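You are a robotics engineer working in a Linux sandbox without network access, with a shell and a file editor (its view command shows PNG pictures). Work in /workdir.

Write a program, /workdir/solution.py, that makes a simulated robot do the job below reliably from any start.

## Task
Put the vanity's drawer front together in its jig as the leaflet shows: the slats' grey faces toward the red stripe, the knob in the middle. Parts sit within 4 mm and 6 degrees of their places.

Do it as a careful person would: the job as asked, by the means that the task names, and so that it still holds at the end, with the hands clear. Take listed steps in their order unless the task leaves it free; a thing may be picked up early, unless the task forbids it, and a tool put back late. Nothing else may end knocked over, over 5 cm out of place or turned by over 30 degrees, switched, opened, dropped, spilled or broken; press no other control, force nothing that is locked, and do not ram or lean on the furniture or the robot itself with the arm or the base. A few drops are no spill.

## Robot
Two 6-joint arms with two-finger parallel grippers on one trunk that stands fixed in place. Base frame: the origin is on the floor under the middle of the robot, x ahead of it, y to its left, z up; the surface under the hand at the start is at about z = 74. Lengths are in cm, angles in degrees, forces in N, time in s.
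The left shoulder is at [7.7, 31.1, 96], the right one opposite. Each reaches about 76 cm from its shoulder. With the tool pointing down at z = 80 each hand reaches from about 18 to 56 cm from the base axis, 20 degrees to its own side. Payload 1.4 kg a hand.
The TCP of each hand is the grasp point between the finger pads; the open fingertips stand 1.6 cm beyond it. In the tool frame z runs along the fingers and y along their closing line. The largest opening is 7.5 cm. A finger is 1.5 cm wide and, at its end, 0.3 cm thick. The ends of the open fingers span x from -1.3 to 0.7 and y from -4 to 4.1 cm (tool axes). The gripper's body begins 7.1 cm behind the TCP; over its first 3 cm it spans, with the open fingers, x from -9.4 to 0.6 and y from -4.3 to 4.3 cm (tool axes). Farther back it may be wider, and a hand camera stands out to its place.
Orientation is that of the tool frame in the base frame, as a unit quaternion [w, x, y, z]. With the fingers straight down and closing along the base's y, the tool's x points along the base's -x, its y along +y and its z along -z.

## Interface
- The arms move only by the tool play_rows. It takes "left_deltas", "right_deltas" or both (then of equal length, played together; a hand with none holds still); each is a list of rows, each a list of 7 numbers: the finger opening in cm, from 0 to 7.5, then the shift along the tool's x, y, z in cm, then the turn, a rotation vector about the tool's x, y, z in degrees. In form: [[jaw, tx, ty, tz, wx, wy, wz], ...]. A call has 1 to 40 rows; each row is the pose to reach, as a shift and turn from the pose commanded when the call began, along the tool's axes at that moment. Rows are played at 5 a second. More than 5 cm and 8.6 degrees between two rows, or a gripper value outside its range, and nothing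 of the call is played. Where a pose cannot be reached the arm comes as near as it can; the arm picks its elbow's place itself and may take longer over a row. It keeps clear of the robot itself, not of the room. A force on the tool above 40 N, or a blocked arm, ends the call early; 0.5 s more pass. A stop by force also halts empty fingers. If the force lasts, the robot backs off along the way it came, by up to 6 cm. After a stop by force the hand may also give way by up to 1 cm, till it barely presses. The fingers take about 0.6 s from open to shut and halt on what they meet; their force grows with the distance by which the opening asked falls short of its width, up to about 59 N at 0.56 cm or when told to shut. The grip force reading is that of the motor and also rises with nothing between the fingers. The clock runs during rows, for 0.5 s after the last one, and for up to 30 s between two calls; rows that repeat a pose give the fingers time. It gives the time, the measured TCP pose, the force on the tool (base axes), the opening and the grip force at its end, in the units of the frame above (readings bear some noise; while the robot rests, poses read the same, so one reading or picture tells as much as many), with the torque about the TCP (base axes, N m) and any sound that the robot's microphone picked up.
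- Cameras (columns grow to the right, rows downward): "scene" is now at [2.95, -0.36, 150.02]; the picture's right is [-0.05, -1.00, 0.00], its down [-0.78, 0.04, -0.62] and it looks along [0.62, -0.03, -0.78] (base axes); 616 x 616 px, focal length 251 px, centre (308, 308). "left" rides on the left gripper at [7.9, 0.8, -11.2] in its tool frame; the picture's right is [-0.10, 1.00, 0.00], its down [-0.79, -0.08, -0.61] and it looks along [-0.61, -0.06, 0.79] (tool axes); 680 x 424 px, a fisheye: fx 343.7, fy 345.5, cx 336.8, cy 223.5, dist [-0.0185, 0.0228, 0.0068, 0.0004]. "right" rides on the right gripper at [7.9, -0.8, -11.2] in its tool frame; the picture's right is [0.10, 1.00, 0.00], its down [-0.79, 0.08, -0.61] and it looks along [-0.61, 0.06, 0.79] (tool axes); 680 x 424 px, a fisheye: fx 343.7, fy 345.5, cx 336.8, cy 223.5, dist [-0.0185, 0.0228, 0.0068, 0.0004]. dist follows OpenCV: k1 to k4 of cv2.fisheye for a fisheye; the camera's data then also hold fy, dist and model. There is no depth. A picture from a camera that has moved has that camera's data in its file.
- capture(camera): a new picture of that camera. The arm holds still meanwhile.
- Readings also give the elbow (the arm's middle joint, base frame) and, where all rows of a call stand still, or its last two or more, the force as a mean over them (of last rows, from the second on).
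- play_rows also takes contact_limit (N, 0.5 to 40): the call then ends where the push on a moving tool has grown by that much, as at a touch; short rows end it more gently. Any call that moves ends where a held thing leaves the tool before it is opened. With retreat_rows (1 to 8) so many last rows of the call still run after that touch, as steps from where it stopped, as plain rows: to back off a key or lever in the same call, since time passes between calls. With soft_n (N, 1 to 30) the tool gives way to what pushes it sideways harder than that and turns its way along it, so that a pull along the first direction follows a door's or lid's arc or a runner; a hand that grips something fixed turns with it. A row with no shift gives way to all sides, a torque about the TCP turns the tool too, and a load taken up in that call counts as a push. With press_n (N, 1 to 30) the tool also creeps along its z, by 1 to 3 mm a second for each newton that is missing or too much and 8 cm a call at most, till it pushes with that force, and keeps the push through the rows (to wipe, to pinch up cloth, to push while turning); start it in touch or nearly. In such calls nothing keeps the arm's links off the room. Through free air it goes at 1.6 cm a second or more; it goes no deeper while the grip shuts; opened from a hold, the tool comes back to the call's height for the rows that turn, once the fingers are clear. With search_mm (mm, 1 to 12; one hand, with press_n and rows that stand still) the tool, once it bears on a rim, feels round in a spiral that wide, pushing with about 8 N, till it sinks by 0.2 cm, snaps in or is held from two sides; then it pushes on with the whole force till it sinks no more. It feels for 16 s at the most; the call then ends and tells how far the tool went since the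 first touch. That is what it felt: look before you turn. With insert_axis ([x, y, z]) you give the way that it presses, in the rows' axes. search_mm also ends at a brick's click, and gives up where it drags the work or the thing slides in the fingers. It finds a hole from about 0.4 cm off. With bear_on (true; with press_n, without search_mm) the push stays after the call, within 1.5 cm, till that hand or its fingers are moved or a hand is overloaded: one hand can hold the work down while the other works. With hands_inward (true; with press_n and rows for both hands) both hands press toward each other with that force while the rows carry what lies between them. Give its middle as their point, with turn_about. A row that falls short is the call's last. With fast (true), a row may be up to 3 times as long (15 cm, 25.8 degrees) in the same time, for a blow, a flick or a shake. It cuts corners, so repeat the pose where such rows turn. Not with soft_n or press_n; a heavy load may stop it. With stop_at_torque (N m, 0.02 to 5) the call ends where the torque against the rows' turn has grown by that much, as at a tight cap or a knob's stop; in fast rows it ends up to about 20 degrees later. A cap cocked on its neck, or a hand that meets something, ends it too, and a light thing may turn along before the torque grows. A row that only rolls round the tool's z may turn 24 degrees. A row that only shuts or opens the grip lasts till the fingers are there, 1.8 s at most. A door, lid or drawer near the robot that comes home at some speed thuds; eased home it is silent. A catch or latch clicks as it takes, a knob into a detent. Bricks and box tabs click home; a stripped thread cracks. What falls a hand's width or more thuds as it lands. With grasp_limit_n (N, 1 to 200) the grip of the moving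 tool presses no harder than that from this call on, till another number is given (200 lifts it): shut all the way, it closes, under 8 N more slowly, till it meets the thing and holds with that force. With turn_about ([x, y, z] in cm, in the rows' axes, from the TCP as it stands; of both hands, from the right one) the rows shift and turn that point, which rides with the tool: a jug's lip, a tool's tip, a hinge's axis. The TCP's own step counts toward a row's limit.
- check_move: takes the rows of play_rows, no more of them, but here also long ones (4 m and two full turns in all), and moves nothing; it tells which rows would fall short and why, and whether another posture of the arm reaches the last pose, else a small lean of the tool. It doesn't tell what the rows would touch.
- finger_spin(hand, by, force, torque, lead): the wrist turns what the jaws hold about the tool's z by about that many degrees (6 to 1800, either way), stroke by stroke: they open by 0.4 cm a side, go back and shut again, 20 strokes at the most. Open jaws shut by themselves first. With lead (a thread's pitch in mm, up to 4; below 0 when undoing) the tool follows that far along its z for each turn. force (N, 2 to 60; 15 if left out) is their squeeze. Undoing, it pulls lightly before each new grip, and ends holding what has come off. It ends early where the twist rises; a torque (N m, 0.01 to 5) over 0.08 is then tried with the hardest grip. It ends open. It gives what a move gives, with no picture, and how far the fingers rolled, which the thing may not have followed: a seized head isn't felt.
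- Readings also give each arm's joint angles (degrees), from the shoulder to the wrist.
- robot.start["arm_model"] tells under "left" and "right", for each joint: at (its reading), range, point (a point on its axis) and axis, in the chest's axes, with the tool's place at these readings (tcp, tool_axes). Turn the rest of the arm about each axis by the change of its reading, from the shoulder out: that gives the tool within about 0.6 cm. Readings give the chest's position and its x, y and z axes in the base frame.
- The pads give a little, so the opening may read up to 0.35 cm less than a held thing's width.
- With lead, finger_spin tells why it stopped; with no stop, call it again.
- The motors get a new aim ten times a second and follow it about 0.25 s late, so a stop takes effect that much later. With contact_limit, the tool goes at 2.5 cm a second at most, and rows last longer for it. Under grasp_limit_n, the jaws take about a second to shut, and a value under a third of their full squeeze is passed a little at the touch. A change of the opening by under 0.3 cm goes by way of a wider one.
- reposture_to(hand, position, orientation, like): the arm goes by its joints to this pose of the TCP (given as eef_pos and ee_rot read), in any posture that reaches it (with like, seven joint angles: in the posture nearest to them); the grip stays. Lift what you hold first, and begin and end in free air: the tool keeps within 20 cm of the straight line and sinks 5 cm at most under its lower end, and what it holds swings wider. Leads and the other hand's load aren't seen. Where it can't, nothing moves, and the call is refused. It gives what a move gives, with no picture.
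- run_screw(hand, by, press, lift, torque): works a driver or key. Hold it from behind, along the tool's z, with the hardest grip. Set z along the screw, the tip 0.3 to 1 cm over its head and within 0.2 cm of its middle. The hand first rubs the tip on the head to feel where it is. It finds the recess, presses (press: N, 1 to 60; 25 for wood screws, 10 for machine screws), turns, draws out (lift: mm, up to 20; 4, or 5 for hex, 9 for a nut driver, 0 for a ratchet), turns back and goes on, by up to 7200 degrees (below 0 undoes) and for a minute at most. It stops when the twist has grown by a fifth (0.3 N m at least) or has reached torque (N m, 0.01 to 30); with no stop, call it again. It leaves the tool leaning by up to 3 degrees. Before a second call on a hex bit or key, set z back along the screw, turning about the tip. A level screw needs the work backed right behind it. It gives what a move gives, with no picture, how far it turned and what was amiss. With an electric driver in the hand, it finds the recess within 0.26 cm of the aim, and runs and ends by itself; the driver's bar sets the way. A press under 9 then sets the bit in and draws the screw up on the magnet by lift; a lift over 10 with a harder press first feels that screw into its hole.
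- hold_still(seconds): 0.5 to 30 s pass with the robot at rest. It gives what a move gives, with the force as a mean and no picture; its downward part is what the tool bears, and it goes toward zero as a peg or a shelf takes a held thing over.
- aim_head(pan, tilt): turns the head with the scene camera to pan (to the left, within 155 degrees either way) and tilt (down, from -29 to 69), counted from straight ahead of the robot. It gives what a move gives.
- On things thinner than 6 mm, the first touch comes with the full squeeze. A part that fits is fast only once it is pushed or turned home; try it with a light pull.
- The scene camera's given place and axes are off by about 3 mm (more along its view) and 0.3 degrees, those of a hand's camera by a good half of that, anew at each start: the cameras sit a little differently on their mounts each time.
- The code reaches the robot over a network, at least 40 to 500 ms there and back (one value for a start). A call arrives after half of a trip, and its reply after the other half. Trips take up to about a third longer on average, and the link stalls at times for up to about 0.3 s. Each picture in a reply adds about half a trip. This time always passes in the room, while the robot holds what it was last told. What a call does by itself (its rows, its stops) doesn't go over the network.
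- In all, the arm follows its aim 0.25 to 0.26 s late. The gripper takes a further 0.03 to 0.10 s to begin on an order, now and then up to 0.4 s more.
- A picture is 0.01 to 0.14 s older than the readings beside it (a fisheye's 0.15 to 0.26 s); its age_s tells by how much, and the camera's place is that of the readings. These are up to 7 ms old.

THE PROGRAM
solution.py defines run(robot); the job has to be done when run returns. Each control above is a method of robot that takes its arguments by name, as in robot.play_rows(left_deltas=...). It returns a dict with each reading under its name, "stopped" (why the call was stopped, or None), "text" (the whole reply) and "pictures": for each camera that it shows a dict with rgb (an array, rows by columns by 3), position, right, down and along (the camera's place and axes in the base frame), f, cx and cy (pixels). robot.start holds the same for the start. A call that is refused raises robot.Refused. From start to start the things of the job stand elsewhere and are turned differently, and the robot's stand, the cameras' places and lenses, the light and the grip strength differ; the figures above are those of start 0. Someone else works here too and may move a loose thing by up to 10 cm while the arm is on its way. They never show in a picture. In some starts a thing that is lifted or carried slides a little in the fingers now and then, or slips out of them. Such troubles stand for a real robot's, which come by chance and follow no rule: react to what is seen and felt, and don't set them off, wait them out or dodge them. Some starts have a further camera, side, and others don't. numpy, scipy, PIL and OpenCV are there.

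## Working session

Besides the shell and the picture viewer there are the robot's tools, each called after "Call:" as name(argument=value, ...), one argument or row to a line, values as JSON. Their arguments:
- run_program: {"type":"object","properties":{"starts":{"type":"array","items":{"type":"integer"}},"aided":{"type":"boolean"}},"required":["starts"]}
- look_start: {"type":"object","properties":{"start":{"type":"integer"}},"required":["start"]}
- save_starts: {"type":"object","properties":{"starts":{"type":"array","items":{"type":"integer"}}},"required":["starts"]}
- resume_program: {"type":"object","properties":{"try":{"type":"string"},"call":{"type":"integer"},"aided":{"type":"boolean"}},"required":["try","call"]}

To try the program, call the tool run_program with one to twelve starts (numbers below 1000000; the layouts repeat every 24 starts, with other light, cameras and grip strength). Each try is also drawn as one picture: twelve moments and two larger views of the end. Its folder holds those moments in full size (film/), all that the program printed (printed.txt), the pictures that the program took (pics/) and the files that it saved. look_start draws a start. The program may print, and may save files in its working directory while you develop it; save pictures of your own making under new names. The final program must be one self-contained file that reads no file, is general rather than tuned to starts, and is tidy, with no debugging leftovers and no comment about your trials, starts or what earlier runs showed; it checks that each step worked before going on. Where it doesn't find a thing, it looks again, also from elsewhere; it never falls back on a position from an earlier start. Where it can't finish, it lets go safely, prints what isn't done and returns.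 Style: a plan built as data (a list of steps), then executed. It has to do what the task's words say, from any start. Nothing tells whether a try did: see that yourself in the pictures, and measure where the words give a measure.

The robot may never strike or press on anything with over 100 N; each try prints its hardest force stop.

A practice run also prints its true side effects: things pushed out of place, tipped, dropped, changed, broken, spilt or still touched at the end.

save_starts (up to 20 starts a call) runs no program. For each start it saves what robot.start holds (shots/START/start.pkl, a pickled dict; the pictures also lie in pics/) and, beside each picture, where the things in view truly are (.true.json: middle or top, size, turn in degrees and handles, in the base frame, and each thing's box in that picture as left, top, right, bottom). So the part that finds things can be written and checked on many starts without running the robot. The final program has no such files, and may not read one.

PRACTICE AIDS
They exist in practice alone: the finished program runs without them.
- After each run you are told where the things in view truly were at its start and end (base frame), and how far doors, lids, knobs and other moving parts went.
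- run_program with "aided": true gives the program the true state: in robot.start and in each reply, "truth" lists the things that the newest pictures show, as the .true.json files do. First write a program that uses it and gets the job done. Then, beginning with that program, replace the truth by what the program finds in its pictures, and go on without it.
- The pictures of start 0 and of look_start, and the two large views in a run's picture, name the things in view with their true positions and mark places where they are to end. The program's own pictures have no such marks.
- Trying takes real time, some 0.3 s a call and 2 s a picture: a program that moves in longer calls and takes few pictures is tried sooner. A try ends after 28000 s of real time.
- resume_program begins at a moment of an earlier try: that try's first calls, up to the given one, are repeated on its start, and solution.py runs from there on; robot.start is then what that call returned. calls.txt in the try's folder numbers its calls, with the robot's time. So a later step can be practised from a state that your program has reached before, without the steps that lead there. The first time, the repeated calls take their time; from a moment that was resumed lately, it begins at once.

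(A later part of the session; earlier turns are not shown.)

Call:
run_program(
  starts=[2110,2078,2094,2083,2139,2126,2112,2123,2032,2091,2020,2047],
)

```text
start 2110: the program ran to its end; ended at 635 s after 220 calls; force stops 0; side effects: none; picture: runs/050_start2110/film.png
truly, at the start (base frame, cm): drawer stile middle [55.1, 14.1, 80.1], turned -82.0 degrees; plain slat middle [54.2, 20.5, 80.1], turned -82.0 degrees; plain slat middle [52.4, 33.1, 80.1], turned -82.0 degrees; knob slat middle [51.7, 26.7, 80.0], turned -82.0 degrees; plain slat middle [57.8, -23.9, 80.1], turned -102.0 degrees; plain slat middle [54.9, -37.6, 80.1], turned -102.0 degrees; drawer stile middle [56.3, -30.7, 80.1], turned -102.0 degrees; grooved rail middle [34.3, -27.4, 76.2], turned -94.0 degrees; slotted strip middle [55.9, -32.7, 75.3], turned -102.0 degrees; slotted strip middle [53.8, 23.5, 75.3], turned -82.0 degrees
truly, at the end (base frame, cm): drawer stile middle [48.0, 5.0, 83.0], turned -90.0 degrees; plain slat middle [48.0, 1.5, 82.9], turned -90.0 degrees; plain slat middle [48.0, -1.7, 82.9], turned -90.0 degrees; knob slat middle [46.6, -4.9, 82.9], turned -90.0 degrees; plain slat middle [48.0, -11.4, 82.9], turned -90.0 degrees; plain slat middle [48.0, -8.2, 82.9], turned -90.0 degrees; drawer stile middle [48.0, -15.0, 83.0], turned -90.0 degrees; grooved rail middle [48.0, -4.9, 88.2], turned -90.0 degrees; slotted strip middle [55.9, -32.7, 75.3], turned -102.0 degrees; slotted strip middle [53.7, 23.5, 75.3], turned -82.0 degrees

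start 2078: the program ran to its end; ended at 656 s after 220 calls; force stops 0; side effects: none; picture: runs/050_start2078/film.png
truly, at the start (base frame, cm): drawer stile middle [50.2, 19.1, 80.1], turned -93.0 degrees; plain slat middle [50.6, 25.6, 80.1], turned -93.0 degrees; plain slat middle [51.3, 38.3, 80.1], turned -93.0 degrees; knob slat middle [49.3, 32.2, 80.0], turned -93.0 degrees; plain slat middle [62.6, -30.1, 80.1], turned -124.0 degrees; plain slat middle [54.8, -41.7, 80.1], turned -124.0 degrees; drawer stile middle [58.7, -35.9, 80.1], turned -124.0 degrees; grooved rail middle [35.4, -24.8, 76.2], turned -80.0 degrees; slotted strip middle [50.7, 28.6, 75.3], turned -93.0 degrees; slotted strip middle [57.5, -37.5, 75.3], turned -124.0 degrees
truly, at the end (base frame, cm): drawer stile middle [48.0, 5.0, 83.0], turned -90.0 degrees; plain slat middle [48.0, 1.5, 82.9], turned -90.0 degrees; plain slat middle [48.0, -1.7, 82.9], turned -90.0 degrees; knob slat middle [46.6, -5.1, 82.9], turned -90.0 degrees; plain slat middle [48.0, -11.5, 82.9], turned -90.0 degrees; plain slat middle [48.0, -8.3, 82.9], turned -90.0 degrees; drawer stile middle [48.0, -15.0, 83.0], turned -90.0 degrees; grooved rail middle [48.0, -5.0, 88.2], turned -90.0 degrees; slotted strip middle [50.6, 28.6, 75.3], turned -93.0 degrees; slotted strip middle [57.5, -37.5, 75.3], turned -124.0 degrees

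start 2094: the program ran to its end; ended at 639 s after 230 calls; force stops 0; side effects: none; picture: runs/050_start2094/film.png
truly, at the start (base frame, cm): drawer stile middle [48.7, 18.0, 80.1], turned -109.0 degrees; plain slat middle [50.7, 24.2, 80.1], turned -109.0 degrees; plain slat middle [54.8, 36.2, 80.1], turned -109.0 degrees; knob slat middle [51.3, 30.8, 80.0], turned -109.0 degrees; plain slat middle [58.2, -25.5, 80.1], turned -105.0 degrees; plain slat middle [54.5, -39.0, 80.1], turned -105.0 degrees; drawer stile middle [56.4, -32.2, 80.1], turned -105.0 degrees; grooved rail middle [32.0, -26.9, 76.2], turned -91.0 degrees; slotted strip middle [51.7, 27.0, 75.3], turned -109.0 degrees; slotted strip middle [55.8, -34.2, 75.3], turned -105.0 degrees
truly, at the end (base frame, cm): drawer stile middle [48.0, 5.0, 83.0], turned -90.0 degrees; plain slat middle [48.0, 1.4, 82.9], turned -90.0 degrees; plain slat middle [48.0, -1.8, 82.9], turned -90.0 degrees; knob slat middle [46.6, -5.0, 82.9], turned -90.0 degrees; plain slat middle [48.0, -11.5, 82.9], turned -90.0 degrees; plain slat middle [48.0, -8.3, 82.9], turned -90.0 degrees; drawer stile middle [48.0, -15.1, 83.0], turned -90.0 degrees; grooved rail middle [48.0, -5.0, 88.2], turned -90.0 degrees; slotted strip middle [51.6, 27.0, 75.3], turned -108.0 degrees; slotted strip middle [55.8, -34.1, 75.3], turned -105.0 degrees

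start 2083: the program ran to its end; ended at 695 s after 231 calls; force stops 0; side effects: none; picture: runs/050_start2083/film.png
truly, at the start (base frame, cm): drawer stile middle [50.6, 16.3, 80.1], turned -67.0 degrees; plain slat middle [48.1, 22.3, 80.1], turned -67.0 degrees; plain slat middle [43.1, 34.0, 80.1], turned -67.0 degrees; knob slat middle [44.0, 27.7, 80.0], turned -67.0 degrees; plain slat middle [60.6, -21.6, 80.1], turned -102.0 degrees; plain slat middle [57.8, -35.3, 80.1], turned -102.0 degrees; drawer stile middle [59.2, -28.5, 80.1], turned -102.0 degrees; grooved rail middle [40.0, -30.1, 76.2], turned -79.0 degrees; slotted strip middle [46.9, 25.1, 75.3], turned -67.0 degrees
truly, at the end (base frame, cm): drawer stile middle [48.0, 5.0, 83.0], turned -90.0 degrees; plain slat middle [48.0, 1.5, 82.9], turned -90.0 degrees; plain slat middle [48.0, -1.7, 82.9], turned -90.0 degrees; knob slat middle [46.6, -5.1, 82.9], turned -90.0 degrees; plain slat middle [48.0, -11.5, 82.9], turned -90.0 degrees; plain slat middle [48.0, -8.3, 82.9], turned -90.0 degrees; drawer stile middle [48.0, -15.0, 83.0], turned -90.0 degrees; grooved rail middle [48.0, -5.0, 88.2], turned -90.0 degrees; slotted strip middle [46.8, 25.0, 75.3], turned -67.0 degrees; slotted strip middle [58.8, -30.4, 75.3], turned -102.0 degrees
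Try 1 with the top rail: the top rail is no longer where it was seen

start 2139: the program ran to its end; ended at 599 s after 215 calls; force stops 0; side effects: none; picture: runs/050_start2139/film.png
truly, at the start (base frame, cm): drawer stile middle [54.5, 21.1, 80.1], turned -89.0 degrees; plain slat middle [54.5, 27.6, 80.1], turned -89.0 degrees; plain slat middle [54.3, 40.3, 80.1], turned -89.0 degrees; knob slat middle [52.8, 34.1, 80.0], turned -89.0 degrees; plain slat middle [58.4, -21.4, 80.1], turned -81.0 degrees; plain slat middle [60.7, -35.2, 80.1], turned -81.0 degrees; drawer stile middle [59.5, -28.3, 80.1], turned -81.0 degrees; grooved rail middle [33.1, -23.0, 76.2], turned -105.0 degrees; slotted strip middle [59.8, -30.3, 75.3], turned -81.0 degrees; slotted strip middle [54.4, 30.6, 75.3], turned -89.0 degrees
truly, at the end (base frame, cm): drawer stile middle [48.0, 5.1, 83.0], turned -90.0 degrees; plain slat middle [48.0, 1.5, 82.9], turned -90.0 degrees; plain slat middle [48.0, -1.7, 82.9], turned -90.0 degrees; knob slat middle [46.6, -5.0, 82.9], turned -90.0 degrees; plain slat middle [48.0, -11.4, 82.9], turned -90.0 degrees; plain slat middle [48.0, -8.2, 82.9], turned -90.0 degrees; drawer stile middle [48.0, -15.0, 83.0], turned -90.0 degrees; grooved rail middle [48.0, -4.9, 88.2], turned -90.0 degrees; slotted strip middle [54.4, 30.6, 75.3], turned -89.0 degrees; slotted strip middle [59.8, -30.3, 75.3], turned -81.0 degrees

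start 2126: the program ran to its end; ended at 591 s after 219 calls; force stops 0; side effects: none; picture: runs/050_start2126/film.png
truly, at the start (base frame, cm): drawer stile middle [50.2, 19.1, 80.1], turned -93.0 degrees; plain slat middle [50.6, 25.6, 80.1], turned -93.0 degrees; plain slat middle [51.3, 38.3, 80.1], turned -93.0 degrees; knob slat middle [49.3, 32.2, 80.0], turned -93.0 degrees; plain slat middle [62.5, -30.1, 80.1], turned -124.0 degrees; plain slat middle [54.7, -41.7, 80.1], turned -124.0 degrees; drawer stile middle [58.6, -35.9, 80.1], turned -124.0 degrees; grooved rail middle [35.4, -24.8, 76.2], turned -80.0 degrees; slotted strip middle [50.7, 28.6, 75.3], turned -93.0 degrees; slotted strip middle [57.5, -37.6, 75.3], turned -124.0 degrees
truly, at the end (base frame, cm): drawer stile middle [48.0, 5.0, 83.0], turned -90.0 degrees; plain slat middle [48.0, 1.5, 82.9], turned -90.0 degrees; plain slat middle [48.0, -1.7, 82.9], turned -90.0 degrees; knob slat middle [46.6, -4.9, 82.9], turned -90.0 degrees; plain slat middle [48.0, -11.5, 82.9], turned -90.0 degrees; plain slat middle [48.0, -8.2, 82.9], turned -90.0 degrees; drawer stile middle [48.0, -15.0, 83.0], turned -90.0 degrees; grooved rail middle [48.0, -5.0, 88.2], turned -90.0 degrees; slotted strip middle [50.7, 28.6, 75.3], turned -93.0 degrees; slotted strip middle [57.5, -37.5, 75.3], turned -124.0 degrees

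start 2112: the program ran to its end; ended at 596 s after 220 calls; force stops 0; side effects: none; picture: runs/050_start2112/film.png
truly, at the start (base frame, cm): drawer stile middle [44.3, 17.0, 80.1], turned -107.0 degrees; plain slat middle [46.2, 23.2, 80.1], turned -107.0 degrees; plain slat middle [49.9, 35.3, 80.1], turned -107.0 degrees; knob slat middle [46.6, 29.9, 80.0], turned -107.0 degrees; plain slat middle [56.4, -17.4, 80.1], turned -103.0 degrees; plain slat middle [53.3, -31.1, 80.1], turned -103.0 degrees; drawer stile middle [54.9, -24.2, 80.1], turned -103.0 degrees; grooved rail middle [34.4, -25.2, 76.2], turned -91.0 degrees; slotted strip middle [47.1, 26.0, 75.3], turned -107.0 degrees; slotted strip middle [54.4, -26.2, 75.3], turned -103.0 degrees
truly, at the end (base frame, cm): drawer stile middle [48.0, 5.0, 83.0], turned -90.0 degrees; plain slat middle [48.0, 1.5, 82.9], turned -90.0 degrees; plain slat middle [48.0, -1.7, 82.9], turned -90.0 degrees; knob slat middle [46.6, -5.0, 82.9], turned -90.0 degrees; plain slat middle [48.0, -11.5, 82.9], turned -90.0 degrees; plain slat middle [48.0, -8.3, 82.9], turned -90.0 degrees; drawer stile middle [48.0, -15.0, 83.0], turned -90.0 degrees; grooved rail middle [48.0, -5.0, 88.2], turned -90.0 degrees; slotted strip middle [47.0, 26.1, 75.3], turned -107.0 degrees; slotted strip middle [54.4, -26.2, 75.3], turned -103.0 degrees

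start 2123: the program ran to its end; ended at 680 s after 215 calls; force stops 0; side effects: none; picture: runs/050_start2123/film.png
truly, at the start (base frame, cm): drawer stile middle [58.4, 3.6, 80.1], turned -68.0 degrees; plain slat middle [56.0, 9.6, 80.1], turned -68.0 degrees; plain slat middle [51.3, 21.4, 80.1], turned -68.0 degrees; knob slat middle [52.1, 15.1, 80.0], turned -68.0 degrees; plain slat middle [54.5, -26.1, 80.1], turned -78.0 degrees; plain slat middle [57.5, -39.8, 80.1], turned -78.0 degrees; drawer stile middle [56.0, -32.9, 80.1], turned -78.0 degrees; grooved rail middle [35.9, -31.1, 76.2], turned -113.0 degrees; slotted strip middle [56.4, -34.9, 75.3], turned -78.0 degrees
truly, at the end (base frame, cm): drawer stile middle [48.0, 5.0, 83.0], turned -90.0 degrees; plain slat middle [48.0, 1.5, 82.9], turned -90.0 degrees; plain slat middle [48.0, -1.7, 82.9], turned -90.0 degrees; knob slat middle [46.6, -5.0, 82.9], turned -90.0 degrees; plain slat middle [48.0, -11.5, 82.9], turned -90.0 degrees; plain slat middle [48.0, -8.3, 82.9], turned -90.0 degrees; drawer stile middle [48.0, -15.0, 83.0], turned -90.0 degrees; grooved rail middle [48.0, -5.0, 88.2], turned -90.0 degrees; slotted strip middle [56.4, -34.9, 75.3], turned -78.0 degrees

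start 2032: the program ran to its end; ended at 578 s after 214 calls; force stops 0; side effects: none; picture: runs/050_start2032/film.png
truly, at the start (base frame, cm): drawer stile middle [53.0, 20.7, 80.1], turned -70.0 degrees; plain slat middle [50.8, 26.8, 80.1], turned -70.0 degrees; plain slat middle [46.6, 38.8, 80.1], turned -70.0 degrees; knob slat middle [47.2, 32.4, 80.0], turned -70.0 degrees; plain slat middle [57.5, -17.0, 80.1], turned -73.0 degrees; plain slat middle [61.6, -30.4, 80.1], turned -73.0 degrees; drawer stile middle [59.5, -23.7, 80.1], turned -73.0 degrees; grooved rail middle [35.3, -34.2, 76.2], turned -123.0 degrees; slotted strip middle [49.8, 29.7, 75.3], turned -70.0 degrees
truly, at the end (base frame, cm): drawer stile middle [48.0, 5.0, 83.0], turned -90.0 degrees; plain slat middle [48.0, 1.5, 82.9], turned -90.0 degrees; plain slat middle [48.0, -1.7, 82.9], turned -90.0 degrees; knob slat middle [46.6, -5.1, 82.9], turned -90.0 degrees; plain slat middle [48.0, -11.5, 82.9], turned -90.0 degrees; plain slat middle [48.0, -8.3, 82.9], turned -90.0 degrees; drawer stile middle [48.0, -15.0, 83.0], turned -90.0 degrees; grooved rail middle [48.0, -5.0, 88.2], turned -90.0 degrees; slotted strip middle [49.8, 29.7, 75.3], turned -70.0 degrees; slotted strip middle [60.1, -25.6, 75.3], turned -73.0 degrees

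start 2091: the program ran to its end; ended at 660 s after 218 calls; force stops 0; side effects: none; picture: runs/050_start2091/film.png
truly, at the start (base frame, cm): drawer stile middle [54.5, 21.1, 80.1], turned -89.0 degrees; plain slat middle [54.5, 27.6, 80.1], turned -89.0 degrees; plain slat middle [54.3, 40.3, 80.1], turned -89.0 degrees; knob slat middle [52.8, 34.1, 80.0], turned -89.0 degrees; plain slat middle [58.4, -21.4, 80.1], turned -81.0 degrees; plain slat middle [60.7, -35.2, 80.1], turned -81.0 degrees; drawer stile middle [59.5, -28.3, 80.1], turned -81.0 degrees; grooved rail middle [33.1, -23.0, 76.2], turned -105.0 degrees; slotted strip middle [54.4, 30.6, 75.3], turned -89.0 degrees; slotted strip middle [59.8, -30.3, 75.3], turned -81.0 degrees
truly, at the end (base frame, cm): drawer stile middle [48.0, 5.0, 83.0], turned -90.0 degrees; plain slat middle [48.0, 1.5, 82.9], turned -90.0 degrees; plain slat middle [48.0, -1.7, 82.9], turned -90.0 degrees; knob slat middle [46.6, -5.0, 82.9], turned -90.0 degrees; plain slat middle [48.0, -11.5, 82.9], turned -90.0 degrees; plain slat middle [48.0, -8.3, 82.9], turned -90.0 degrees; drawer stile middle [48.0, -15.0, 83.0], turned -90.0 degrees; grooved rail middle [48.0, -5.0, 88.2], turned -90.0 degrees; slotted strip middle [54.4, 30.6, 75.3], turned -89.0 degrees; slotted strip middle [59.8, -30.3, 75.3], turned -81.0 degrees

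start 2020: the program ran to its end; ended at 623 s after 218 calls; force stops 0; side effects: none; picture: runs/050_start2020/film.png
truly, at the start (base frame, cm): drawer stile middle [41.9, 18.9, 80.1], turned -102.0 degrees; plain slat middle [43.2, 25.3, 80.1], turned -102.0 degrees; plain slat middle [45.8, 37.7, 80.1], turned -102.0 degrees; knob slat middle [43.0, 32.0, 80.0], turned -102.0 degrees; plain slat middle [52.9, -31.5, 80.1], turned -62.0 degrees; plain slat middle [59.4, -44.0, 80.1], turned -62.0 degrees; drawer stile middle [56.1, -37.8, 80.1], turned -62.0 degrees; grooved rail middle [37.1, -31.0, 76.2], turned -66.0 degrees; slotted strip middle [43.8, 28.2, 75.3], turned -102.0 degrees; slotted strip middle [57.1, -39.5, 75.3], turned -62.0 degrees
truly, at the end (base frame, cm): drawer stile middle [48.0, 5.0, 83.0], turned -90.0 degrees; plain slat middle [48.0, 1.5, 82.9], turned -90.0 degrees; plain slat middle [48.0, -1.7, 82.9], turned -90.0 degrees; knob slat middle [46.6, -5.1, 82.9], turned -90.0 degrees; plain slat middle [48.0, -11.5, 82.9], turned -90.0 degrees; plain slat middle [48.0, -8.3, 82.9], turned -90.0 degrees; drawer stile middle [48.0, -15.0, 83.0], turned -90.0 degrees; grooved rail middle [48.0, -5.0, 88.2], turned 90.0 degrees; slotted strip middle [43.7, 28.2, 75.3], turned -102.0 degrees; slotted strip middle [57.0, -39.5, 75.3], turned -62.0 degrees

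start 2047: the program ran to its end; ended at 647 s after 230 calls; force stops 0; side effects: none; picture: runs/050_start2047/film.png
truly, at the start (base frame, cm): drawer stile middle [43.4, 16.0, 80.1], turned -95.0 degrees; plain slat middle [44.0, 22.5, 80.1], turned -95.0 degrees; plain slat middle [45.1, 35.1, 80.1], turned -95.0 degrees; knob slat middle [43.0, 29.1, 80.0], turned -95.0 degrees; plain slat middle [51.4, -26.9, 80.1], turned -83.0 degrees; plain slat middle [53.1, -40.8, 80.1], turned -83.0 degrees; drawer stile middle [52.2, -33.9, 80.1], turned -83.0 degrees; grooved rail middle [37.9, -25.9, 76.2], turned -90.0 degrees; slotted strip middle [44.2, 25.5, 75.3], turned -95.0 degrees; slotted strip middle [52.5, -35.9, 75.3], turned -83.0 degrees
truly, at the end (base frame, cm): drawer stile middle [48.0, 5.0, 83.0], turned -90.0 degrees; plain slat middle [48.0, 1.5, 82.9], turned -90.0 degrees; plain slat middle [48.0, -1.7, 82.9], turned -90.0 degrees; knob slat middle [46.6, -5.0, 82.9], turned -90.0 degrees; plain slat middle [48.0, -11.5, 82.9], turned -90.0 degrees; plain slat middle [48.0, -8.3, 82.9], turned -90.0 degrees; drawer stile middle [48.0, -15.0, 83.0], turned -90.0 degrees; grooved rail middle [48.0, -5.0, 88.2], turned -90.0 degrees; slotted strip middle [44.2, 25.5, 75.3], turned -95.0 degrees; slotted strip middle [52.4, -35.9, 75.3], turned -83.0 degrees
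```

```bash
cd /workdir; ls; cmp solution.py dev/final_e.py && echo same; ls runs | tail -15; cat runs/050_start2083/printed.txt; ls runs/050_start2083/pics | head -100
```

```text
dev
pics
runs
shots
solution.py
start0
v
same
041_start1094
041_start173
041_start188
050_start2020
050_start2032
050_start2047
050_start2078
050_start2083
050_start2091
050_start2094
050_start2110
050_start2112
050_start2123
050_start2126
050_start2139
Try 1 with the top rail: the top rail is no longer where it was seen
000_left.json
000_left.png
000_right.json
000_right.png
000_scene.json
000_scene.png
004_scene.json
004_scene.png
007_left.json
007_left.png
010_left.json
010_left.png
013_left.json
013_left.png
016_left.json
016_left.png
020_right.json
020_right.png
023_right.json
023_right.png
026_right.json
026_right.png
029_right.json
029_right.png
033_left.json
033_left.png
036_left.json
036_left.png
039_left.json
039_left.png
047_left.json
047_left.png
048_right.json
048_right.png
051_left.json
051_left.png
052_right.json
052_right.png
062_left.json
062_left.png
066_right.json
066_right.png
068_right.json
068_right.png
071_right.json
071_right.png
077_left.json
077_left.png
078_right.json
078_right.png
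081_left.json
081_left.png
082_right.json
082_right.png
091_right.json
091_right.png
093_right.json
093_right.png
096_right.json
096_right.png
098_right.json
098_right.png
104_left.json
104_left.png
105_right.json
105_right.png
108_left.json
108_left.png
109_right.json
109_right.png
120_right.json
120_right.png
123_left.json
123_left.png
126_left.json
126_left.png
128_left.json
128_left.png
134_left.json
134_left.png
135_right.json
135_right.png
137_left.json
137_left.png
138_right.json
138_right.png
149_left.json
149_left.png
151_left.json
151_left.png
153_left.json
153_left.png
156_left.json
156_left.png
161_left.json
161_left.png
163_right.json
163_right.png
165_left.json
165_left.png
```

```bash
cd /workdir; ls runs/050_start2083/pics/*.png | tail -30; grep -n "no longer where" -B40 -A10 solution.py | sed -n 1,120p; tail -50 runs/050_start2083/calls.txt
```

```text
runs/050_start2083/pics/190_left.png
runs/050_start2083/pics/191_right.png
runs/050_start2083/pics/193_left.png
runs/050_start2083/pics/194_right.png
runs/050_start2083/pics/204_right.png
runs/050_start2083/pics/208_left.png
runs/050_start2083/pics/210_left.png
runs/050_start2083/pics/212_left.png
runs/050_start2083/pics/218_left.png
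runs/050_start2083/pics/219_right.png
runs/050_start2083/pics/221_left.png
runs/050_start2083/pics/222_right.png
runs/050_start2083/pics/225_left.png
runs/050_start2083/pics/226_right.png
runs/050_start2083/pics/234_left.png
runs/050_start2083/pics/237_right.png
runs/050_start2083/pics/240_right.png
runs/050_start2083/pics/243_scene.png
runs/050_start2083/pics/245_right.png
runs/050_start2083/pics/247_right.png
runs/050_start2083/pics/249_right.png
runs/050_start2083/pics/255_left.png
runs/050_start2083/pics/256_right.png
runs/050_start2083/pics/258_left.png
runs/050_start2083/pics/259_right.png
runs/050_start2083/pics/264_left.png
runs/050_start2083/pics/265_right.png
runs/050_start2083/pics/268_left.png
runs/050_start2083/pics/269_right.png
runs/050_start2083/pics/276_right.png
1357-            hand = part.world @ hold.hand
1358-            near = arm.within_reach(drawn_back(hand, 7), hand[:3, 2])
1359-            if arm.reaches(near, *self.over_all(arm, near, hand)):
1360-                self.rest(self.other(arm))
1361-                arm.opening = hold.width + hold.spare
1362-                self.rise(arm, near, settle=True)
1363-                return self.lift(arm, part, hold, {part: spread})
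1364-        self.drag_clear(part)
1365-        raise Trouble(f"no hand could get at the {part.name}")
1366-
1367-    def drag_clear(self, part):
1368-        """Drags a lying part into the open, with the tips of the closed fingers on its middle."""
1369-        def openness(way):
1370-            rooms = [min(thing.clearance(skin + share * way) for thing in self.things() if thing is not part)
1371-                     for share in (0.2, 0.5, 1)]
1372-            return np.minimum(rooms, 3).sum() - 0.2 * abs(middle[0] + way[0] - self.jig.world[0, 3] + 12)
1373-
1374-        middle, skin = part.world[:3, 3], apply(part.world, part.shape.skin(300)[0])
1375-        way = max((rot((0, 0, heading)) @ (5, 0, 0) for heading in range(0, 360, 20)), key=openness)
1376-        top = middle + UP * (9 - part.shape.cast(9 * part.world[2, :3], -part.world[2:3, :3])[0][0])
1377-        arms = sorted(self.arms.values(), key=lambda arm: -arm.sign * middle[1])
1378-        for pitch, heading, arm in itertools.product((10, 25, 40), sorted(range(-120, 121, 20), key=abs), arms):
1379-            hand = drawn_back(tool_pose(top, heading, pitch), 1.6)
1380-            path = [shifted(hand, by) for by in (3 * UP, -UP, way - UP, way + 3 * UP)]
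1381-            if arm.reaches(*path) and self.room(part, Hold(inv(part.world) @ hand, 0, 0, None)) > 0.2:
1382-                self.rest(self.other(arm))
1383-                arm.opening = 0
1384-                self.rise(arm, path[0], settle=True)
1385-                return arm.ease(*path[1:], speed=0.5)
1386-
1387-    def take(self, arm, part, hold, free, away):
1388-        """From near a part: looks, comes in from this direction, looks again and closes the fingers on it."""
1389-        def at(distance):
1390-            return shifted(part.world @ hold.hand, distance * away)
1391-
1392-        def support(wide):
1393-            return self.look([arm], part, free, [self.view(arm.side, [arm.side])], wide)[part]
1394-
1395-        undisturbed = self.fell_at is None and not self.holder()
1396-        if support(part.parent not in self.strips.values()) < SEEN and undisturbed:
1397:            raise Trouble(f"the {part.name} is no longer where it was seen")
1398-        arm.go(at(3.8), at(0.7 if hold.turn is None else 0), speed=1.5, settle=True)
1399-        support(False)
1400-        if hold.turn is None:
1401-            arm.ease(at(-0.3))
1402-        elif np.linalg.norm((at(0) - arm.tool.world)[:3, 3]) > 0.25:
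1403-            arm.go(at(0), speed=1.0, settle=True)
1404-        arm.grip(0)
1405-        if abs(arm.read("width") - hold.width + 0.1) > 0.4:
1406-            raise Trouble(f"the fingers closed to {arm.read('width')} cm, not on the {part.name}")
1407-        part.attach(arm.tool)
182 537.5 s play_rows
183 537.8 s capture
184 538.3 s capture
185 544.0 s play_rows
186 547.2 s play_rows
187 548.9 s play_rows
188 551.7 s play_rows
189 555.2 s play_rows
190 560.1 s play_rows
191 560.6 s capture
192 565.4 s play_rows
193 569.9 s play_rows
194 570.2 s capture
195 580.1 s play_rows
196 580.5 s capture
197 586.8 s play_rows
198 592.0 s play_rows
199 592.3 s capture
200 598.3 s play_rows
201 598.6 s capture
202 608.2 s play_rows
203 608.5 s capture
204 613.4 s play_rows
205 613.8 s capture
206 616.0 s play_rows
207 619.0 s play_rows
208 625.2 s play_rows
209 631.2 s play_rows
210 631.7 s capture
211 632.2 s capture
212 639.0 s play_rows
213 639.3 s capture
214 639.8 s capture
215 645.9 s play_rows
216 650.6 s play_rows
217 653.5 s play_rows
218 657.0 s play_rows
219 657.3 s capture
220 657.8 s capture
221 663.3 s play_rows
222 663.6 s capture
223 664.1 s capture
224 671.2 s play_rows
225 674.7 s play_rows
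226 676.3 s play_rows
227 679.4 s play_rows
228 683.1 s play_rows
229 690.1 s play_rows
230 690.5 s capture
231 694.9 s play_rows
```

Call:
run_program(
  starts=[200,201,202,203,204,205,206,207,208,209,210,211],
  aided=false,
)

```text
start 200: the program ran to its end; ended at 588 s after 219 calls; force stops 0; side effects: none; picture: runs/051_start200/film.png
truly, at the start (base frame, cm): drawer stile middle [61.8, 7.1, 80.1], turned -79.0 degrees; plain slat middle [60.5, 13.5, 80.1], turned -79.0 degrees; plain slat middle [58.1, 26.0, 80.1], turned -79.0 degrees; knob slat middle [57.7, 19.6, 80.0], turned -79.0 degrees; plain slat middle [51.7, -29.8, 80.1], turned -87.0 degrees; plain slat middle [52.3, -43.7, 80.1], turned -87.0 degrees; drawer stile middle [52.0, -36.7, 80.1], turned -87.0 degrees; grooved rail middle [32.5, -34.7, 76.2], turned -89.0 degrees; slotted strip middle [59.9, 16.5, 75.3], turned -79.0 degrees; slotted strip middle [52.1, -38.7, 75.3], turned -87.0 degrees
truly, at the end (base frame, cm): drawer stile middle [48.0, 5.0, 83.0], turned -90.0 degrees; plain slat middle [48.0, 1.5, 82.9], turned -90.0 degrees; plain slat middle [48.0, -1.7, 82.9], turned -90.0 degrees; knob slat middle [46.6, -5.1, 82.9], turned -90.0 degrees; plain slat middle [48.0, -11.5, 82.9], turned -90.0 degrees; plain slat middle [48.0, -8.3, 82.9], turned -90.0 degrees; drawer stile middle [48.0, -15.0, 83.0], turned -90.0 degrees; grooved rail middle [48.0, -5.0, 88.2], turned -90.0 degrees; slotted strip middle [52.1, -38.7, 75.3], turned -87.0 degrees

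start 201: the program ran to its end; ended at 704 s after 228 calls; force stops 0; side effects: none; picture: runs/051_start201/film.png
truly, at the start (base frame, cm): drawer stile middle [53.2, 12.5, 80.1], turned -66.0 degrees; plain slat middle [50.5, 18.4, 80.1], turned -66.0 degrees; plain slat middle [45.2, 30.0, 80.1], turned -66.0 degrees; knob slat middle [46.3, 23.7, 80.0], turned -66.0 degrees; plain slat middle [56.8, -20.7, 80.1], turned -94.0 degrees; plain slat middle [55.9, -34.6, 80.1], turned -94.0 degrees; drawer stile middle [56.4, -27.7, 80.1], turned -94.0 degrees; grooved rail middle [40.3, -30.3, 76.2], turned -76.0 degrees; slotted strip middle [49.2, 21.1, 75.3], turned -66.0 degrees; slotted strip middle [56.3, -29.7, 75.3], turned -94.0 degrees
truly, at the end (base frame, cm): drawer stile middle [48.0, 5.0, 83.0], turned -90.0 degrees; plain slat middle [48.0, 1.5, 82.9], turned -90.0 degrees; plain slat middle [48.0, -1.7, 82.9], turned -90.0 degrees; knob slat middle [46.6, -5.0, 82.9], turned -90.0 degrees; plain slat middle [48.0, -11.5, 82.9], turned -90.0 degrees; plain slat middle [48.0, -8.3, 82.9], turned -90.0 degrees; drawer stile middle [48.0, -15.0, 83.0], turned -90.0 degrees; grooved rail middle [48.0, -5.0, 88.2], turned 90.0 degrees; slotted strip middle [49.2, 21.1, 75.3], turned -66.0 degrees; slotted strip middle [56.2, -29.7, 75.3], turned -94.0 degrees

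start 202: the program ran to its end; ended at 593 s after 220 calls; force stops 0; side effects: none; picture: runs/051_start202/film.png
truly, at the start (base frame, cm): drawer stile middle [51.6, 14.9, 80.1], turned -97.0 degrees; plain slat middle [52.4, 21.4, 80.1], turned -97.0 degrees; plain slat middle [54.0, 34.0, 80.1], turned -97.0 degrees; knob slat middle [51.6, 28.0, 80.0], turned -97.0 degrees; plain slat middle [62.2, -15.8, 80.1], turned -114.0 degrees; plain slat middle [56.5, -28.6, 80.1], turned -114.0 degrees; drawer stile middle [59.4, -22.2, 80.1], turned -114.0 degrees; grooved rail middle [44.1, -28.4, 76.2], turned -79.0 degrees; slotted strip middle [52.8, 24.3, 75.3], turned -97.0 degrees; slotted strip middle [58.6, -24.1, 75.3], turned -114.0 degrees
truly, at the end (base frame, cm): drawer stile middle [48.0, 5.0, 83.0], turned -90.0 degrees; plain slat middle [48.0, 1.5, 82.9], turned -90.0 degrees; plain slat middle [48.0, -1.7, 82.9], turned -90.0 degrees; knob slat middle [46.6, -5.0, 82.9], turned -90.0 degrees; plain slat middle [48.0, -11.5, 82.9], turned -90.0 degrees; plain slat middle [48.0, -8.3, 82.9], turned -90.0 degrees; drawer stile middle [48.0, -15.0, 83.0], turned -90.0 degrees; grooved rail middle [48.0, -5.0, 88.2], turned -90.0 degrees; slotted strip middle [52.7, 24.4, 75.3], turned -97.0 degrees; slotted strip middle [58.6, -24.1, 75.3], turned -114.0 degrees

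start 203: the program ran to its end; ended at 579 s after 219 calls; force stops 0; side effects: none; picture: runs/051_start203/film.png
truly, at the start (base frame, cm): drawer stile middle [58.4, 3.6, 80.1], turned -68.0 degrees; plain slat middle [56.0, 9.6, 80.1], turned -68.0 degrees; plain slat middle [51.3, 21.4, 80.1], turned -68.0 degrees; knob slat middle [52.1, 15.1, 80.0], turned -68.0 degrees; plain slat middle [54.5, -26.1, 80.1], turned -78.0 degrees; plain slat middle [57.5, -39.8, 80.1], turned -78.0 degrees; drawer stile middle [56.0, -32.9, 80.1], turned -78.0 degrees; grooved rail middle [35.9, -31.1, 76.2], turned -113.0 degrees; slotted strip middle [56.4, -34.9, 75.3], turned -78.0 degrees
truly, at the end (base frame, cm): drawer stile middle [48.0, 5.0, 83.0], turned -90.0 degrees; plain slat middle [48.0, 1.5, 82.9], turned -90.0 degrees; plain slat middle [48.0, -1.7, 82.9], turned -90.0 degrees; knob slat middle [46.6, -5.0, 82.9], turned -90.0 degrees; plain slat middle [48.0, -11.5, 82.9], turned -90.0 degrees; plain slat middle [48.0, -8.3, 82.9], turned -90.0 degrees; drawer stile middle [48.0, -15.0, 83.0], turned -90.0 degrees; grooved rail middle [48.0, -4.9, 88.2], turned -90.0 degrees; slotted strip middle [56.4, -34.9, 75.3], turned -78.0 degrees

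start 204: the program ran to its end; ended at 654 s after 221 calls; force stops 0; side effects: none; picture: runs/051_start204/film.png
truly, at the start (base frame, cm): drawer stile middle [51.9, 16.5, 80.1], turned -119.0 degrees; plain slat middle [55.0, 22.2, 80.1], turned -119.0 degrees; plain slat middle [61.1, 33.3, 80.1], turned -119.0 degrees; knob slat middle [56.8, 28.6, 80.0], turned -119.0 degrees; plain slat middle [55.2, -28.4, 80.1], turned -78.0 degrees; plain slat middle [58.1, -42.1, 80.1], turned -78.0 degrees; drawer stile middle [56.6, -35.3, 80.1], turned -78.0 degrees; grooved rail middle [36.0, -33.1, 76.2], turned -107.0 degrees; slotted strip middle [57.0, -37.2, 75.3], turned -78.0 degrees; slotted strip middle [56.5, 24.8, 75.3], turned -119.0 degrees
truly, at the end (base frame, cm): drawer stile middle [48.0, 5.0, 83.0], turned -90.0 degrees; plain slat middle [48.0, 1.5, 82.9], turned -90.0 degrees; plain slat middle [48.0, -1.7, 82.9], turned -90.0 degrees; knob slat middle [46.6, -5.0, 82.9], turned -90.0 degrees; plain slat middle [48.0, -11.4, 82.9], turned -90.0 degrees; plain slat middle [48.0, -8.2, 82.9], turned -90.0 degrees; drawer stile middle [48.0, -15.0, 83.0], turned -90.0 degrees; grooved rail middle [48.0, -5.0, 88.2], turned -90.0 degrees; slotted strip middle [57.0, -37.2, 75.3], turned -78.0 degrees; slotted strip middle [56.4, 24.8, 75.3], turned -118.0 degrees

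start 205: the program ran to its end; ended at 608 s after 218 calls; force stops 0; side effects: none; picture: runs/051_start205/film.png
truly, at the start (base frame, cm): drawer stile middle [49.9, 21.0, 80.1], turned -109.0 degrees; plain slat middle [52.0, 27.1, 80.1], turned -109.0 degrees; plain slat middle [56.2, 39.1, 80.1], turned -109.0 degrees; knob slat middle [52.7, 33.8, 80.0], turned -109.0 degrees; plain slat middle [63.0, -21.2, 80.1], turned -109.0 degrees; plain slat middle [58.3, -34.4, 80.1], turned -109.0 degrees; drawer stile middle [60.6, -27.8, 80.1], turned -109.0 degrees; grooved rail middle [40.8, -39.3, 76.2], turned -123.0 degrees; slotted strip middle [53.0, 29.9, 75.3], turned -109.0 degrees; slotted strip middle [60.0, -29.7, 75.3], turned -109.0 degrees
truly, at the end (base frame, cm): drawer stile middle [48.0, 5.0, 83.0], turned -90.0 degrees; plain slat middle [48.0, 1.5, 82.9], turned -90.0 degrees; plain slat middle [48.0, -1.7, 82.9], turned -90.0 degrees; knob slat middle [46.6, -5.1, 82.9], turned -90.0 degrees; plain slat middle [48.0, -11.5, 82.9], turned -90.0 degrees; plain slat middle [48.0, -8.3, 82.9], turned -90.0 degrees; drawer stile middle [48.0, -15.0, 83.0], turned -90.0 degrees; grooved rail middle [48.0, -4.9, 88.2], turned -90.0 degrees; slotted strip middle [53.0, 29.9, 75.3], turned -109.0 degrees; slotted strip middle [59.9, -29.7, 75.3], turned -109.0 degrees

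start 206: the program ran to its end; ended at 685 s after 215 calls; force stops 0; side effects: none; picture: runs/051_start206/film.png
truly, at the start (base frame, cm): drawer stile middle [50.2, 19.1, 80.1], turned -93.0 degrees; plain slat middle [50.6, 25.6, 80.1], turned -93.0 degrees; plain slat middle [51.3, 38.3, 80.1], turned -93.0 degrees; knob slat middle [49.3, 32.2, 80.0], turned -93.0 degrees; plain slat middle [62.6, -30.1, 80.1], turned -124.0 degrees; plain slat middle [54.8, -41.7, 80.1], turned -124.0 degrees; drawer stile middle [58.7, -35.9, 80.1], turned -124.0 degrees; grooved rail middle [35.4, -24.8, 76.2], turned -80.0 degrees; slotted strip middle [50.7, 28.6, 75.3], turned -93.0 degrees; slotted strip middle [57.5, -37.5, 75.3], turned -124.0 degrees
truly, at the end (base frame, cm): drawer stile middle [48.0, 5.0, 83.0], turned -90.0 degrees; plain slat middle [48.0, 1.5, 82.9], turned -90.0 degrees; plain slat middle [48.0, -1.7, 82.9], turned -90.0 degrees; knob slat middle [46.6, -5.0, 82.9], turned -90.0 degrees; plain slat middle [48.0, -11.5, 82.9], turned -90.0 degrees; plain slat middle [48.0, -8.2, 82.9], turned -90.0 degrees; drawer stile middle [48.0, -15.0, 83.0], turned -90.0 degrees; grooved rail middle [48.0, -4.9, 88.2], turned -90.0 degrees; slotted strip middle [50.7, 28.6, 75.3], turned -93.0 degrees; slotted strip middle [57.5, -37.5, 75.3], turned -124.0 degrees

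start 207: the program ran to its end; ended at 624 s after 215 calls; force stops 0; side effects: none; picture: runs/051_start207/film.png
truly, at the start (base frame, cm): drawer stile middle [40.6, 10.6, 80.1], turned -116.0 degrees; plain slat middle [43.5, 16.4, 80.1], turned -116.0 degrees; plain slat middle [49.1, 27.8, 80.1], turned -116.0 degrees; knob slat middle [44.9, 22.9, 80.0], turned -116.0 degrees; plain slat middle [60.2, -26.0, 80.1], turned -107.0 degrees; plain slat middle [56.1, -39.4, 80.1], turned -107.0 degrees; drawer stile middle [58.1, -32.7, 80.1], turned -107.0 degrees; grooved rail middle [41.5, -30.8, 76.2], turned -91.0 degrees; slotted strip middle [44.8, 19.1, 75.3], turned -116.0 degrees; slotted strip middle [57.5, -34.6, 75.3], turned -107.0 degrees
truly, at the end (base frame, cm): drawer stile middle [48.0, 5.0, 83.0], turned -90.0 degrees; plain slat middle [48.0, 1.5, 82.9], turned -90.0 degrees; plain slat middle [48.0, -1.7, 82.9], turned -90.0 degrees; knob slat middle [46.6, -5.0, 82.9], turned -90.0 degrees; plain slat middle [48.0, -11.5, 82.9], turned -90.0 degrees; plain slat middle [48.0, -8.3, 82.9], turned -90.0 degrees; drawer stile middle [48.0, -15.0, 83.0], turned -90.0 degrees; grooved rail middle [48.0, -5.0, 88.2], turned -90.0 degrees; slotted strip middle [44.8, 19.1, 75.3], turned -116.0 degrees; slotted strip middle [57.5, -34.6, 75.3], turned -107.0 degrees

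start 208: the program ran to its end; ended at 626 s after 221 calls; force stops 0; side effects: none; picture: runs/051_start208/film.png
truly, at the start (base frame, cm): drawer stile middle [53.0, 20.7, 80.1], turned -70.0 degrees; plain slat middle [50.8, 26.8, 80.1], turned -70.0 degrees; plain slat middle [46.6, 38.8, 80.1], turned -70.0 degrees; knob slat middle [47.2, 32.4, 80.0], turned -70.0 degrees; plain slat middle [57.5, -17.0, 80.1], turned -73.0 degrees; plain slat middle [61.6, -30.4, 80.1], turned -73.0 degrees; drawer stile middle [59.5, -23.7, 80.1], turned -73.0 degrees; grooved rail middle [35.3, -34.2, 76.2], turned -123.0 degrees; slotted strip middle [49.8, 29.7, 75.3], turned -70.0 degrees
truly, at the end (base frame, cm): drawer stile middle [48.0, 5.0, 83.0], turned -90.0 degrees; plain slat middle [48.0, 1.5, 82.9], turned -90.0 degrees; plain slat middle [48.0, -1.8, 82.9], turned -90.0 degrees; knob slat middle [46.6, -5.1, 82.9], turned -90.0 degrees; plain slat middle [48.0, -11.5, 82.9], turned -90.0 degrees; plain slat middle [48.0, -8.3, 82.9], turned -90.0 degrees; drawer stile middle [48.0, -15.0, 83.0], turned -90.0 degrees; grooved rail middle [48.0, -4.9, 88.2], turned -90.0 degrees; slotted strip middle [49.8, 29.7, 75.3], turned -70.0 degrees; slotted strip middle [60.0, -25.6, 75.3], turned -73.0 degrees

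start 209: the program ran to its end; ended at 610 s after 229 calls; force stops 0; side effects: none; picture: runs/051_start209/film.png
truly, at the start (base frame, cm): drawer stile middle [40.4, 14.5, 80.1], turned -101.0 degrees; plain slat middle [41.7, 20.9, 80.1], turned -101.0 degrees; plain slat middle [44.2, 33.4, 80.1], turned -101.0 degrees; knob slat middle [41.4, 27.6, 80.0], turned -101.0 degrees; plain slat middle [56.8, -22.3, 80.1], turned -102.0 degrees; plain slat middle [53.8, -36.0, 80.1], turned -102.0 degrees; drawer stile middle [55.3, -29.2, 80.1], turned -102.0 degrees; grooved rail middle [34.3, -34.2, 76.2], turned -113.0 degrees; slotted strip middle [42.3, 23.9, 75.3], turned -101.0 degrees; slotted strip middle [54.9, -31.1, 75.3], turned -102.0 degrees
truly, at the end (base frame, cm): drawer stile middle [48.0, 5.0, 83.0], turned -90.0 degrees; plain slat middle [48.0, 1.5, 82.9], turned -90.0 degrees; plain slat middle [48.0, -1.7, 82.9], turned -90.0 degrees; knob slat middle [46.6, -5.1, 82.9], turned -90.0 degrees; plain slat middle [48.0, -11.5, 82.9], turned -90.0 degrees; plain slat middle [48.0, -8.3, 82.9], turned -90.0 degrees; drawer stile middle [48.0, -15.0, 83.0], turned -90.0 degrees; grooved rail middle [48.0, -5.0, 88.2], turned -90.0 degrees; slotted strip middle [42.3, 23.9, 75.3], turned -101.0 degrees; slotted strip middle [54.8, -31.1, 75.3], turned -102.0 degrees

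start 210: the program ran to its end; ended at 614 s after 222 calls; force stops 0; side effects: none; picture: runs/051_start210/film.png
truly, at the start (base frame, cm): drawer stile middle [61.1, 15.8, 80.1], turned -68.0 degrees; plain slat middle [58.6, 21.9, 80.1], turned -68.0 degrees; plain slat middle [53.9, 33.6, 80.1], turned -68.0 degrees; knob slat middle [54.7, 27.3, 80.0], turned -68.0 degrees; plain slat middle [52.1, -28.1, 80.1], turned -87.0 degrees; plain slat middle [52.7, -42.1, 80.1], turned -87.0 degrees; drawer stile middle [52.4, -35.1, 80.1], turned -87.0 degrees; grooved rail middle [41.6, -36.7, 76.2], turned -73.0 degrees; slotted strip middle [52.5, -37.1, 75.3], turned -87.0 degrees; slotted strip middle [57.5, 24.6, 75.3], turned -68.0 degrees
truly, at the end (base frame, cm): drawer stile middle [48.0, 5.1, 83.0], turned -90.0 degrees; plain slat middle [48.0, 1.5, 82.9], turned -90.0 degrees; plain slat middle [48.0, -1.7, 82.9], turned -90.0 degrees; knob slat middle [46.6, -4.9, 82.9], turned -90.0 degrees; plain slat middle [48.0, -11.4, 82.9], turned -90.0 degrees; plain slat middle [48.0, -8.2, 82.9], turned -90.0 degrees; drawer stile middle [48.0, -14.9, 83.0], turned -90.0 degrees; grooved rail middle [48.0, -4.9, 88.2], turned 90.0 degrees; slotted strip middle [52.5, -37.1, 75.3], turned -87.0 degrees; slotted strip middle [57.5, 24.6, 75.3], turned -68.0 degrees

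start 211: the program ran to its end; ended at 600 s after 218 calls; force stops 0; side effects: none; picture: runs/051_start211/film.png
truly, at the start (base frame, cm): drawer stile middle [50.6, 16.3, 80.1], turned -67.0 degrees; plain slat middle [48.0, 22.3, 80.1], turned -67.0 degrees; plain slat middle [43.1, 34.0, 80.1], turned -67.0 degrees; knob slat middle [44.0, 27.7, 80.0], turned -67.0 degrees; plain slat middle [60.6, -21.6, 80.1], turned -102.0 degrees; plain slat middle [57.8, -35.3, 80.1], turned -102.0 degrees; drawer stile middle [59.2, -28.4, 80.1], turned -102.0 degrees; grooved rail middle [40.1, -30.1, 76.2], turned -79.0 degrees; slotted strip middle [46.9, 25.1, 75.3], turned -67.0 degrees
truly, at the end (base frame, cm): drawer stile middle [48.0, 5.0, 83.0], turned -90.0 degrees; plain slat middle [48.0, 1.5, 82.9], turned -90.0 degrees; plain slat middle [48.0, -1.7, 82.9], turned -90.0 degrees; knob slat middle [46.6, -5.1, 82.9], turned -90.0 degrees; plain slat middle [48.0, -11.5, 82.9], turned -90.0 degrees; plain slat middle [48.0, -8.3, 82.9], turned -90.0 degrees; drawer stile middle [48.0, -15.0, 83.0], turned -90.0 degrees; grooved rail middle [48.0, -5.0, 88.2], turned -90.0 degrees; slotted strip middle [46.8, 25.1, 75.3], turned -67.0 degrees; slotted strip middle [58.8, -30.4, 75.3], turned -102.0 degrees
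```

```bash
cd /workdir; for s in 200 201 202 203 204 205 206 207 208 209 210 211; do echo "== $s: $(cat runs/051_start$s/printed.txt | tr '\n' '|')"; done; ls runs/051_start200 runs/051_start200/film; python3 -c "
from PIL import Image
print(Image.open('runs/051_start200/film.png').size)
import glob
for f in sorted(glob.glob('runs/051_start200/film/*')): print(f, Image.open(f).size if f.endswith('png') or f.endswith('jpg') else '')
"
```

```text
== 200: 
== 201: 
== 202: 
== 203: 
== 204: 
== 205: 
== 206: 
== 207: 
== 208: 
== 209: 
== 210: 
== 211: 
runs/051_start200:
calls.txt
film
film.png
pics
printed.txt
solution.py

runs/051_start200/film:
00_0s.png
01_23s.png
02_54s.png
03_83s.png
04_108s.png
05_145s.png
06_189s.png
07_241s.png
08_306s.png
09_386s.png
10_481s.png
11_588s.png
(1280, 1000)
runs/051_start200/film/00_0s.png (640, 400)
runs/051_start200/film/01_23s.png (640, 400)
runs/051_start200/film/02_54s.png (640, 400)
runs/051_start200/film/03_83s.png (640, 400)
runs/051_start200/film/04_108s.png (640, 400)
runs/051_start200/film/05_145s.png (640, 400)
runs/051_start200/film/06_189s.png (640, 400)
runs/051_start200/film/07_241s.png (640, 400)
runs/051_start200/film/08_306s.png (640, 400)
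runs/051_start200/film/09_386s.png (640, 400)
runs/051_start200/film/10_481s.png (640, 400)
runs/051_start200/film/11_588s.png (640, 400)
```

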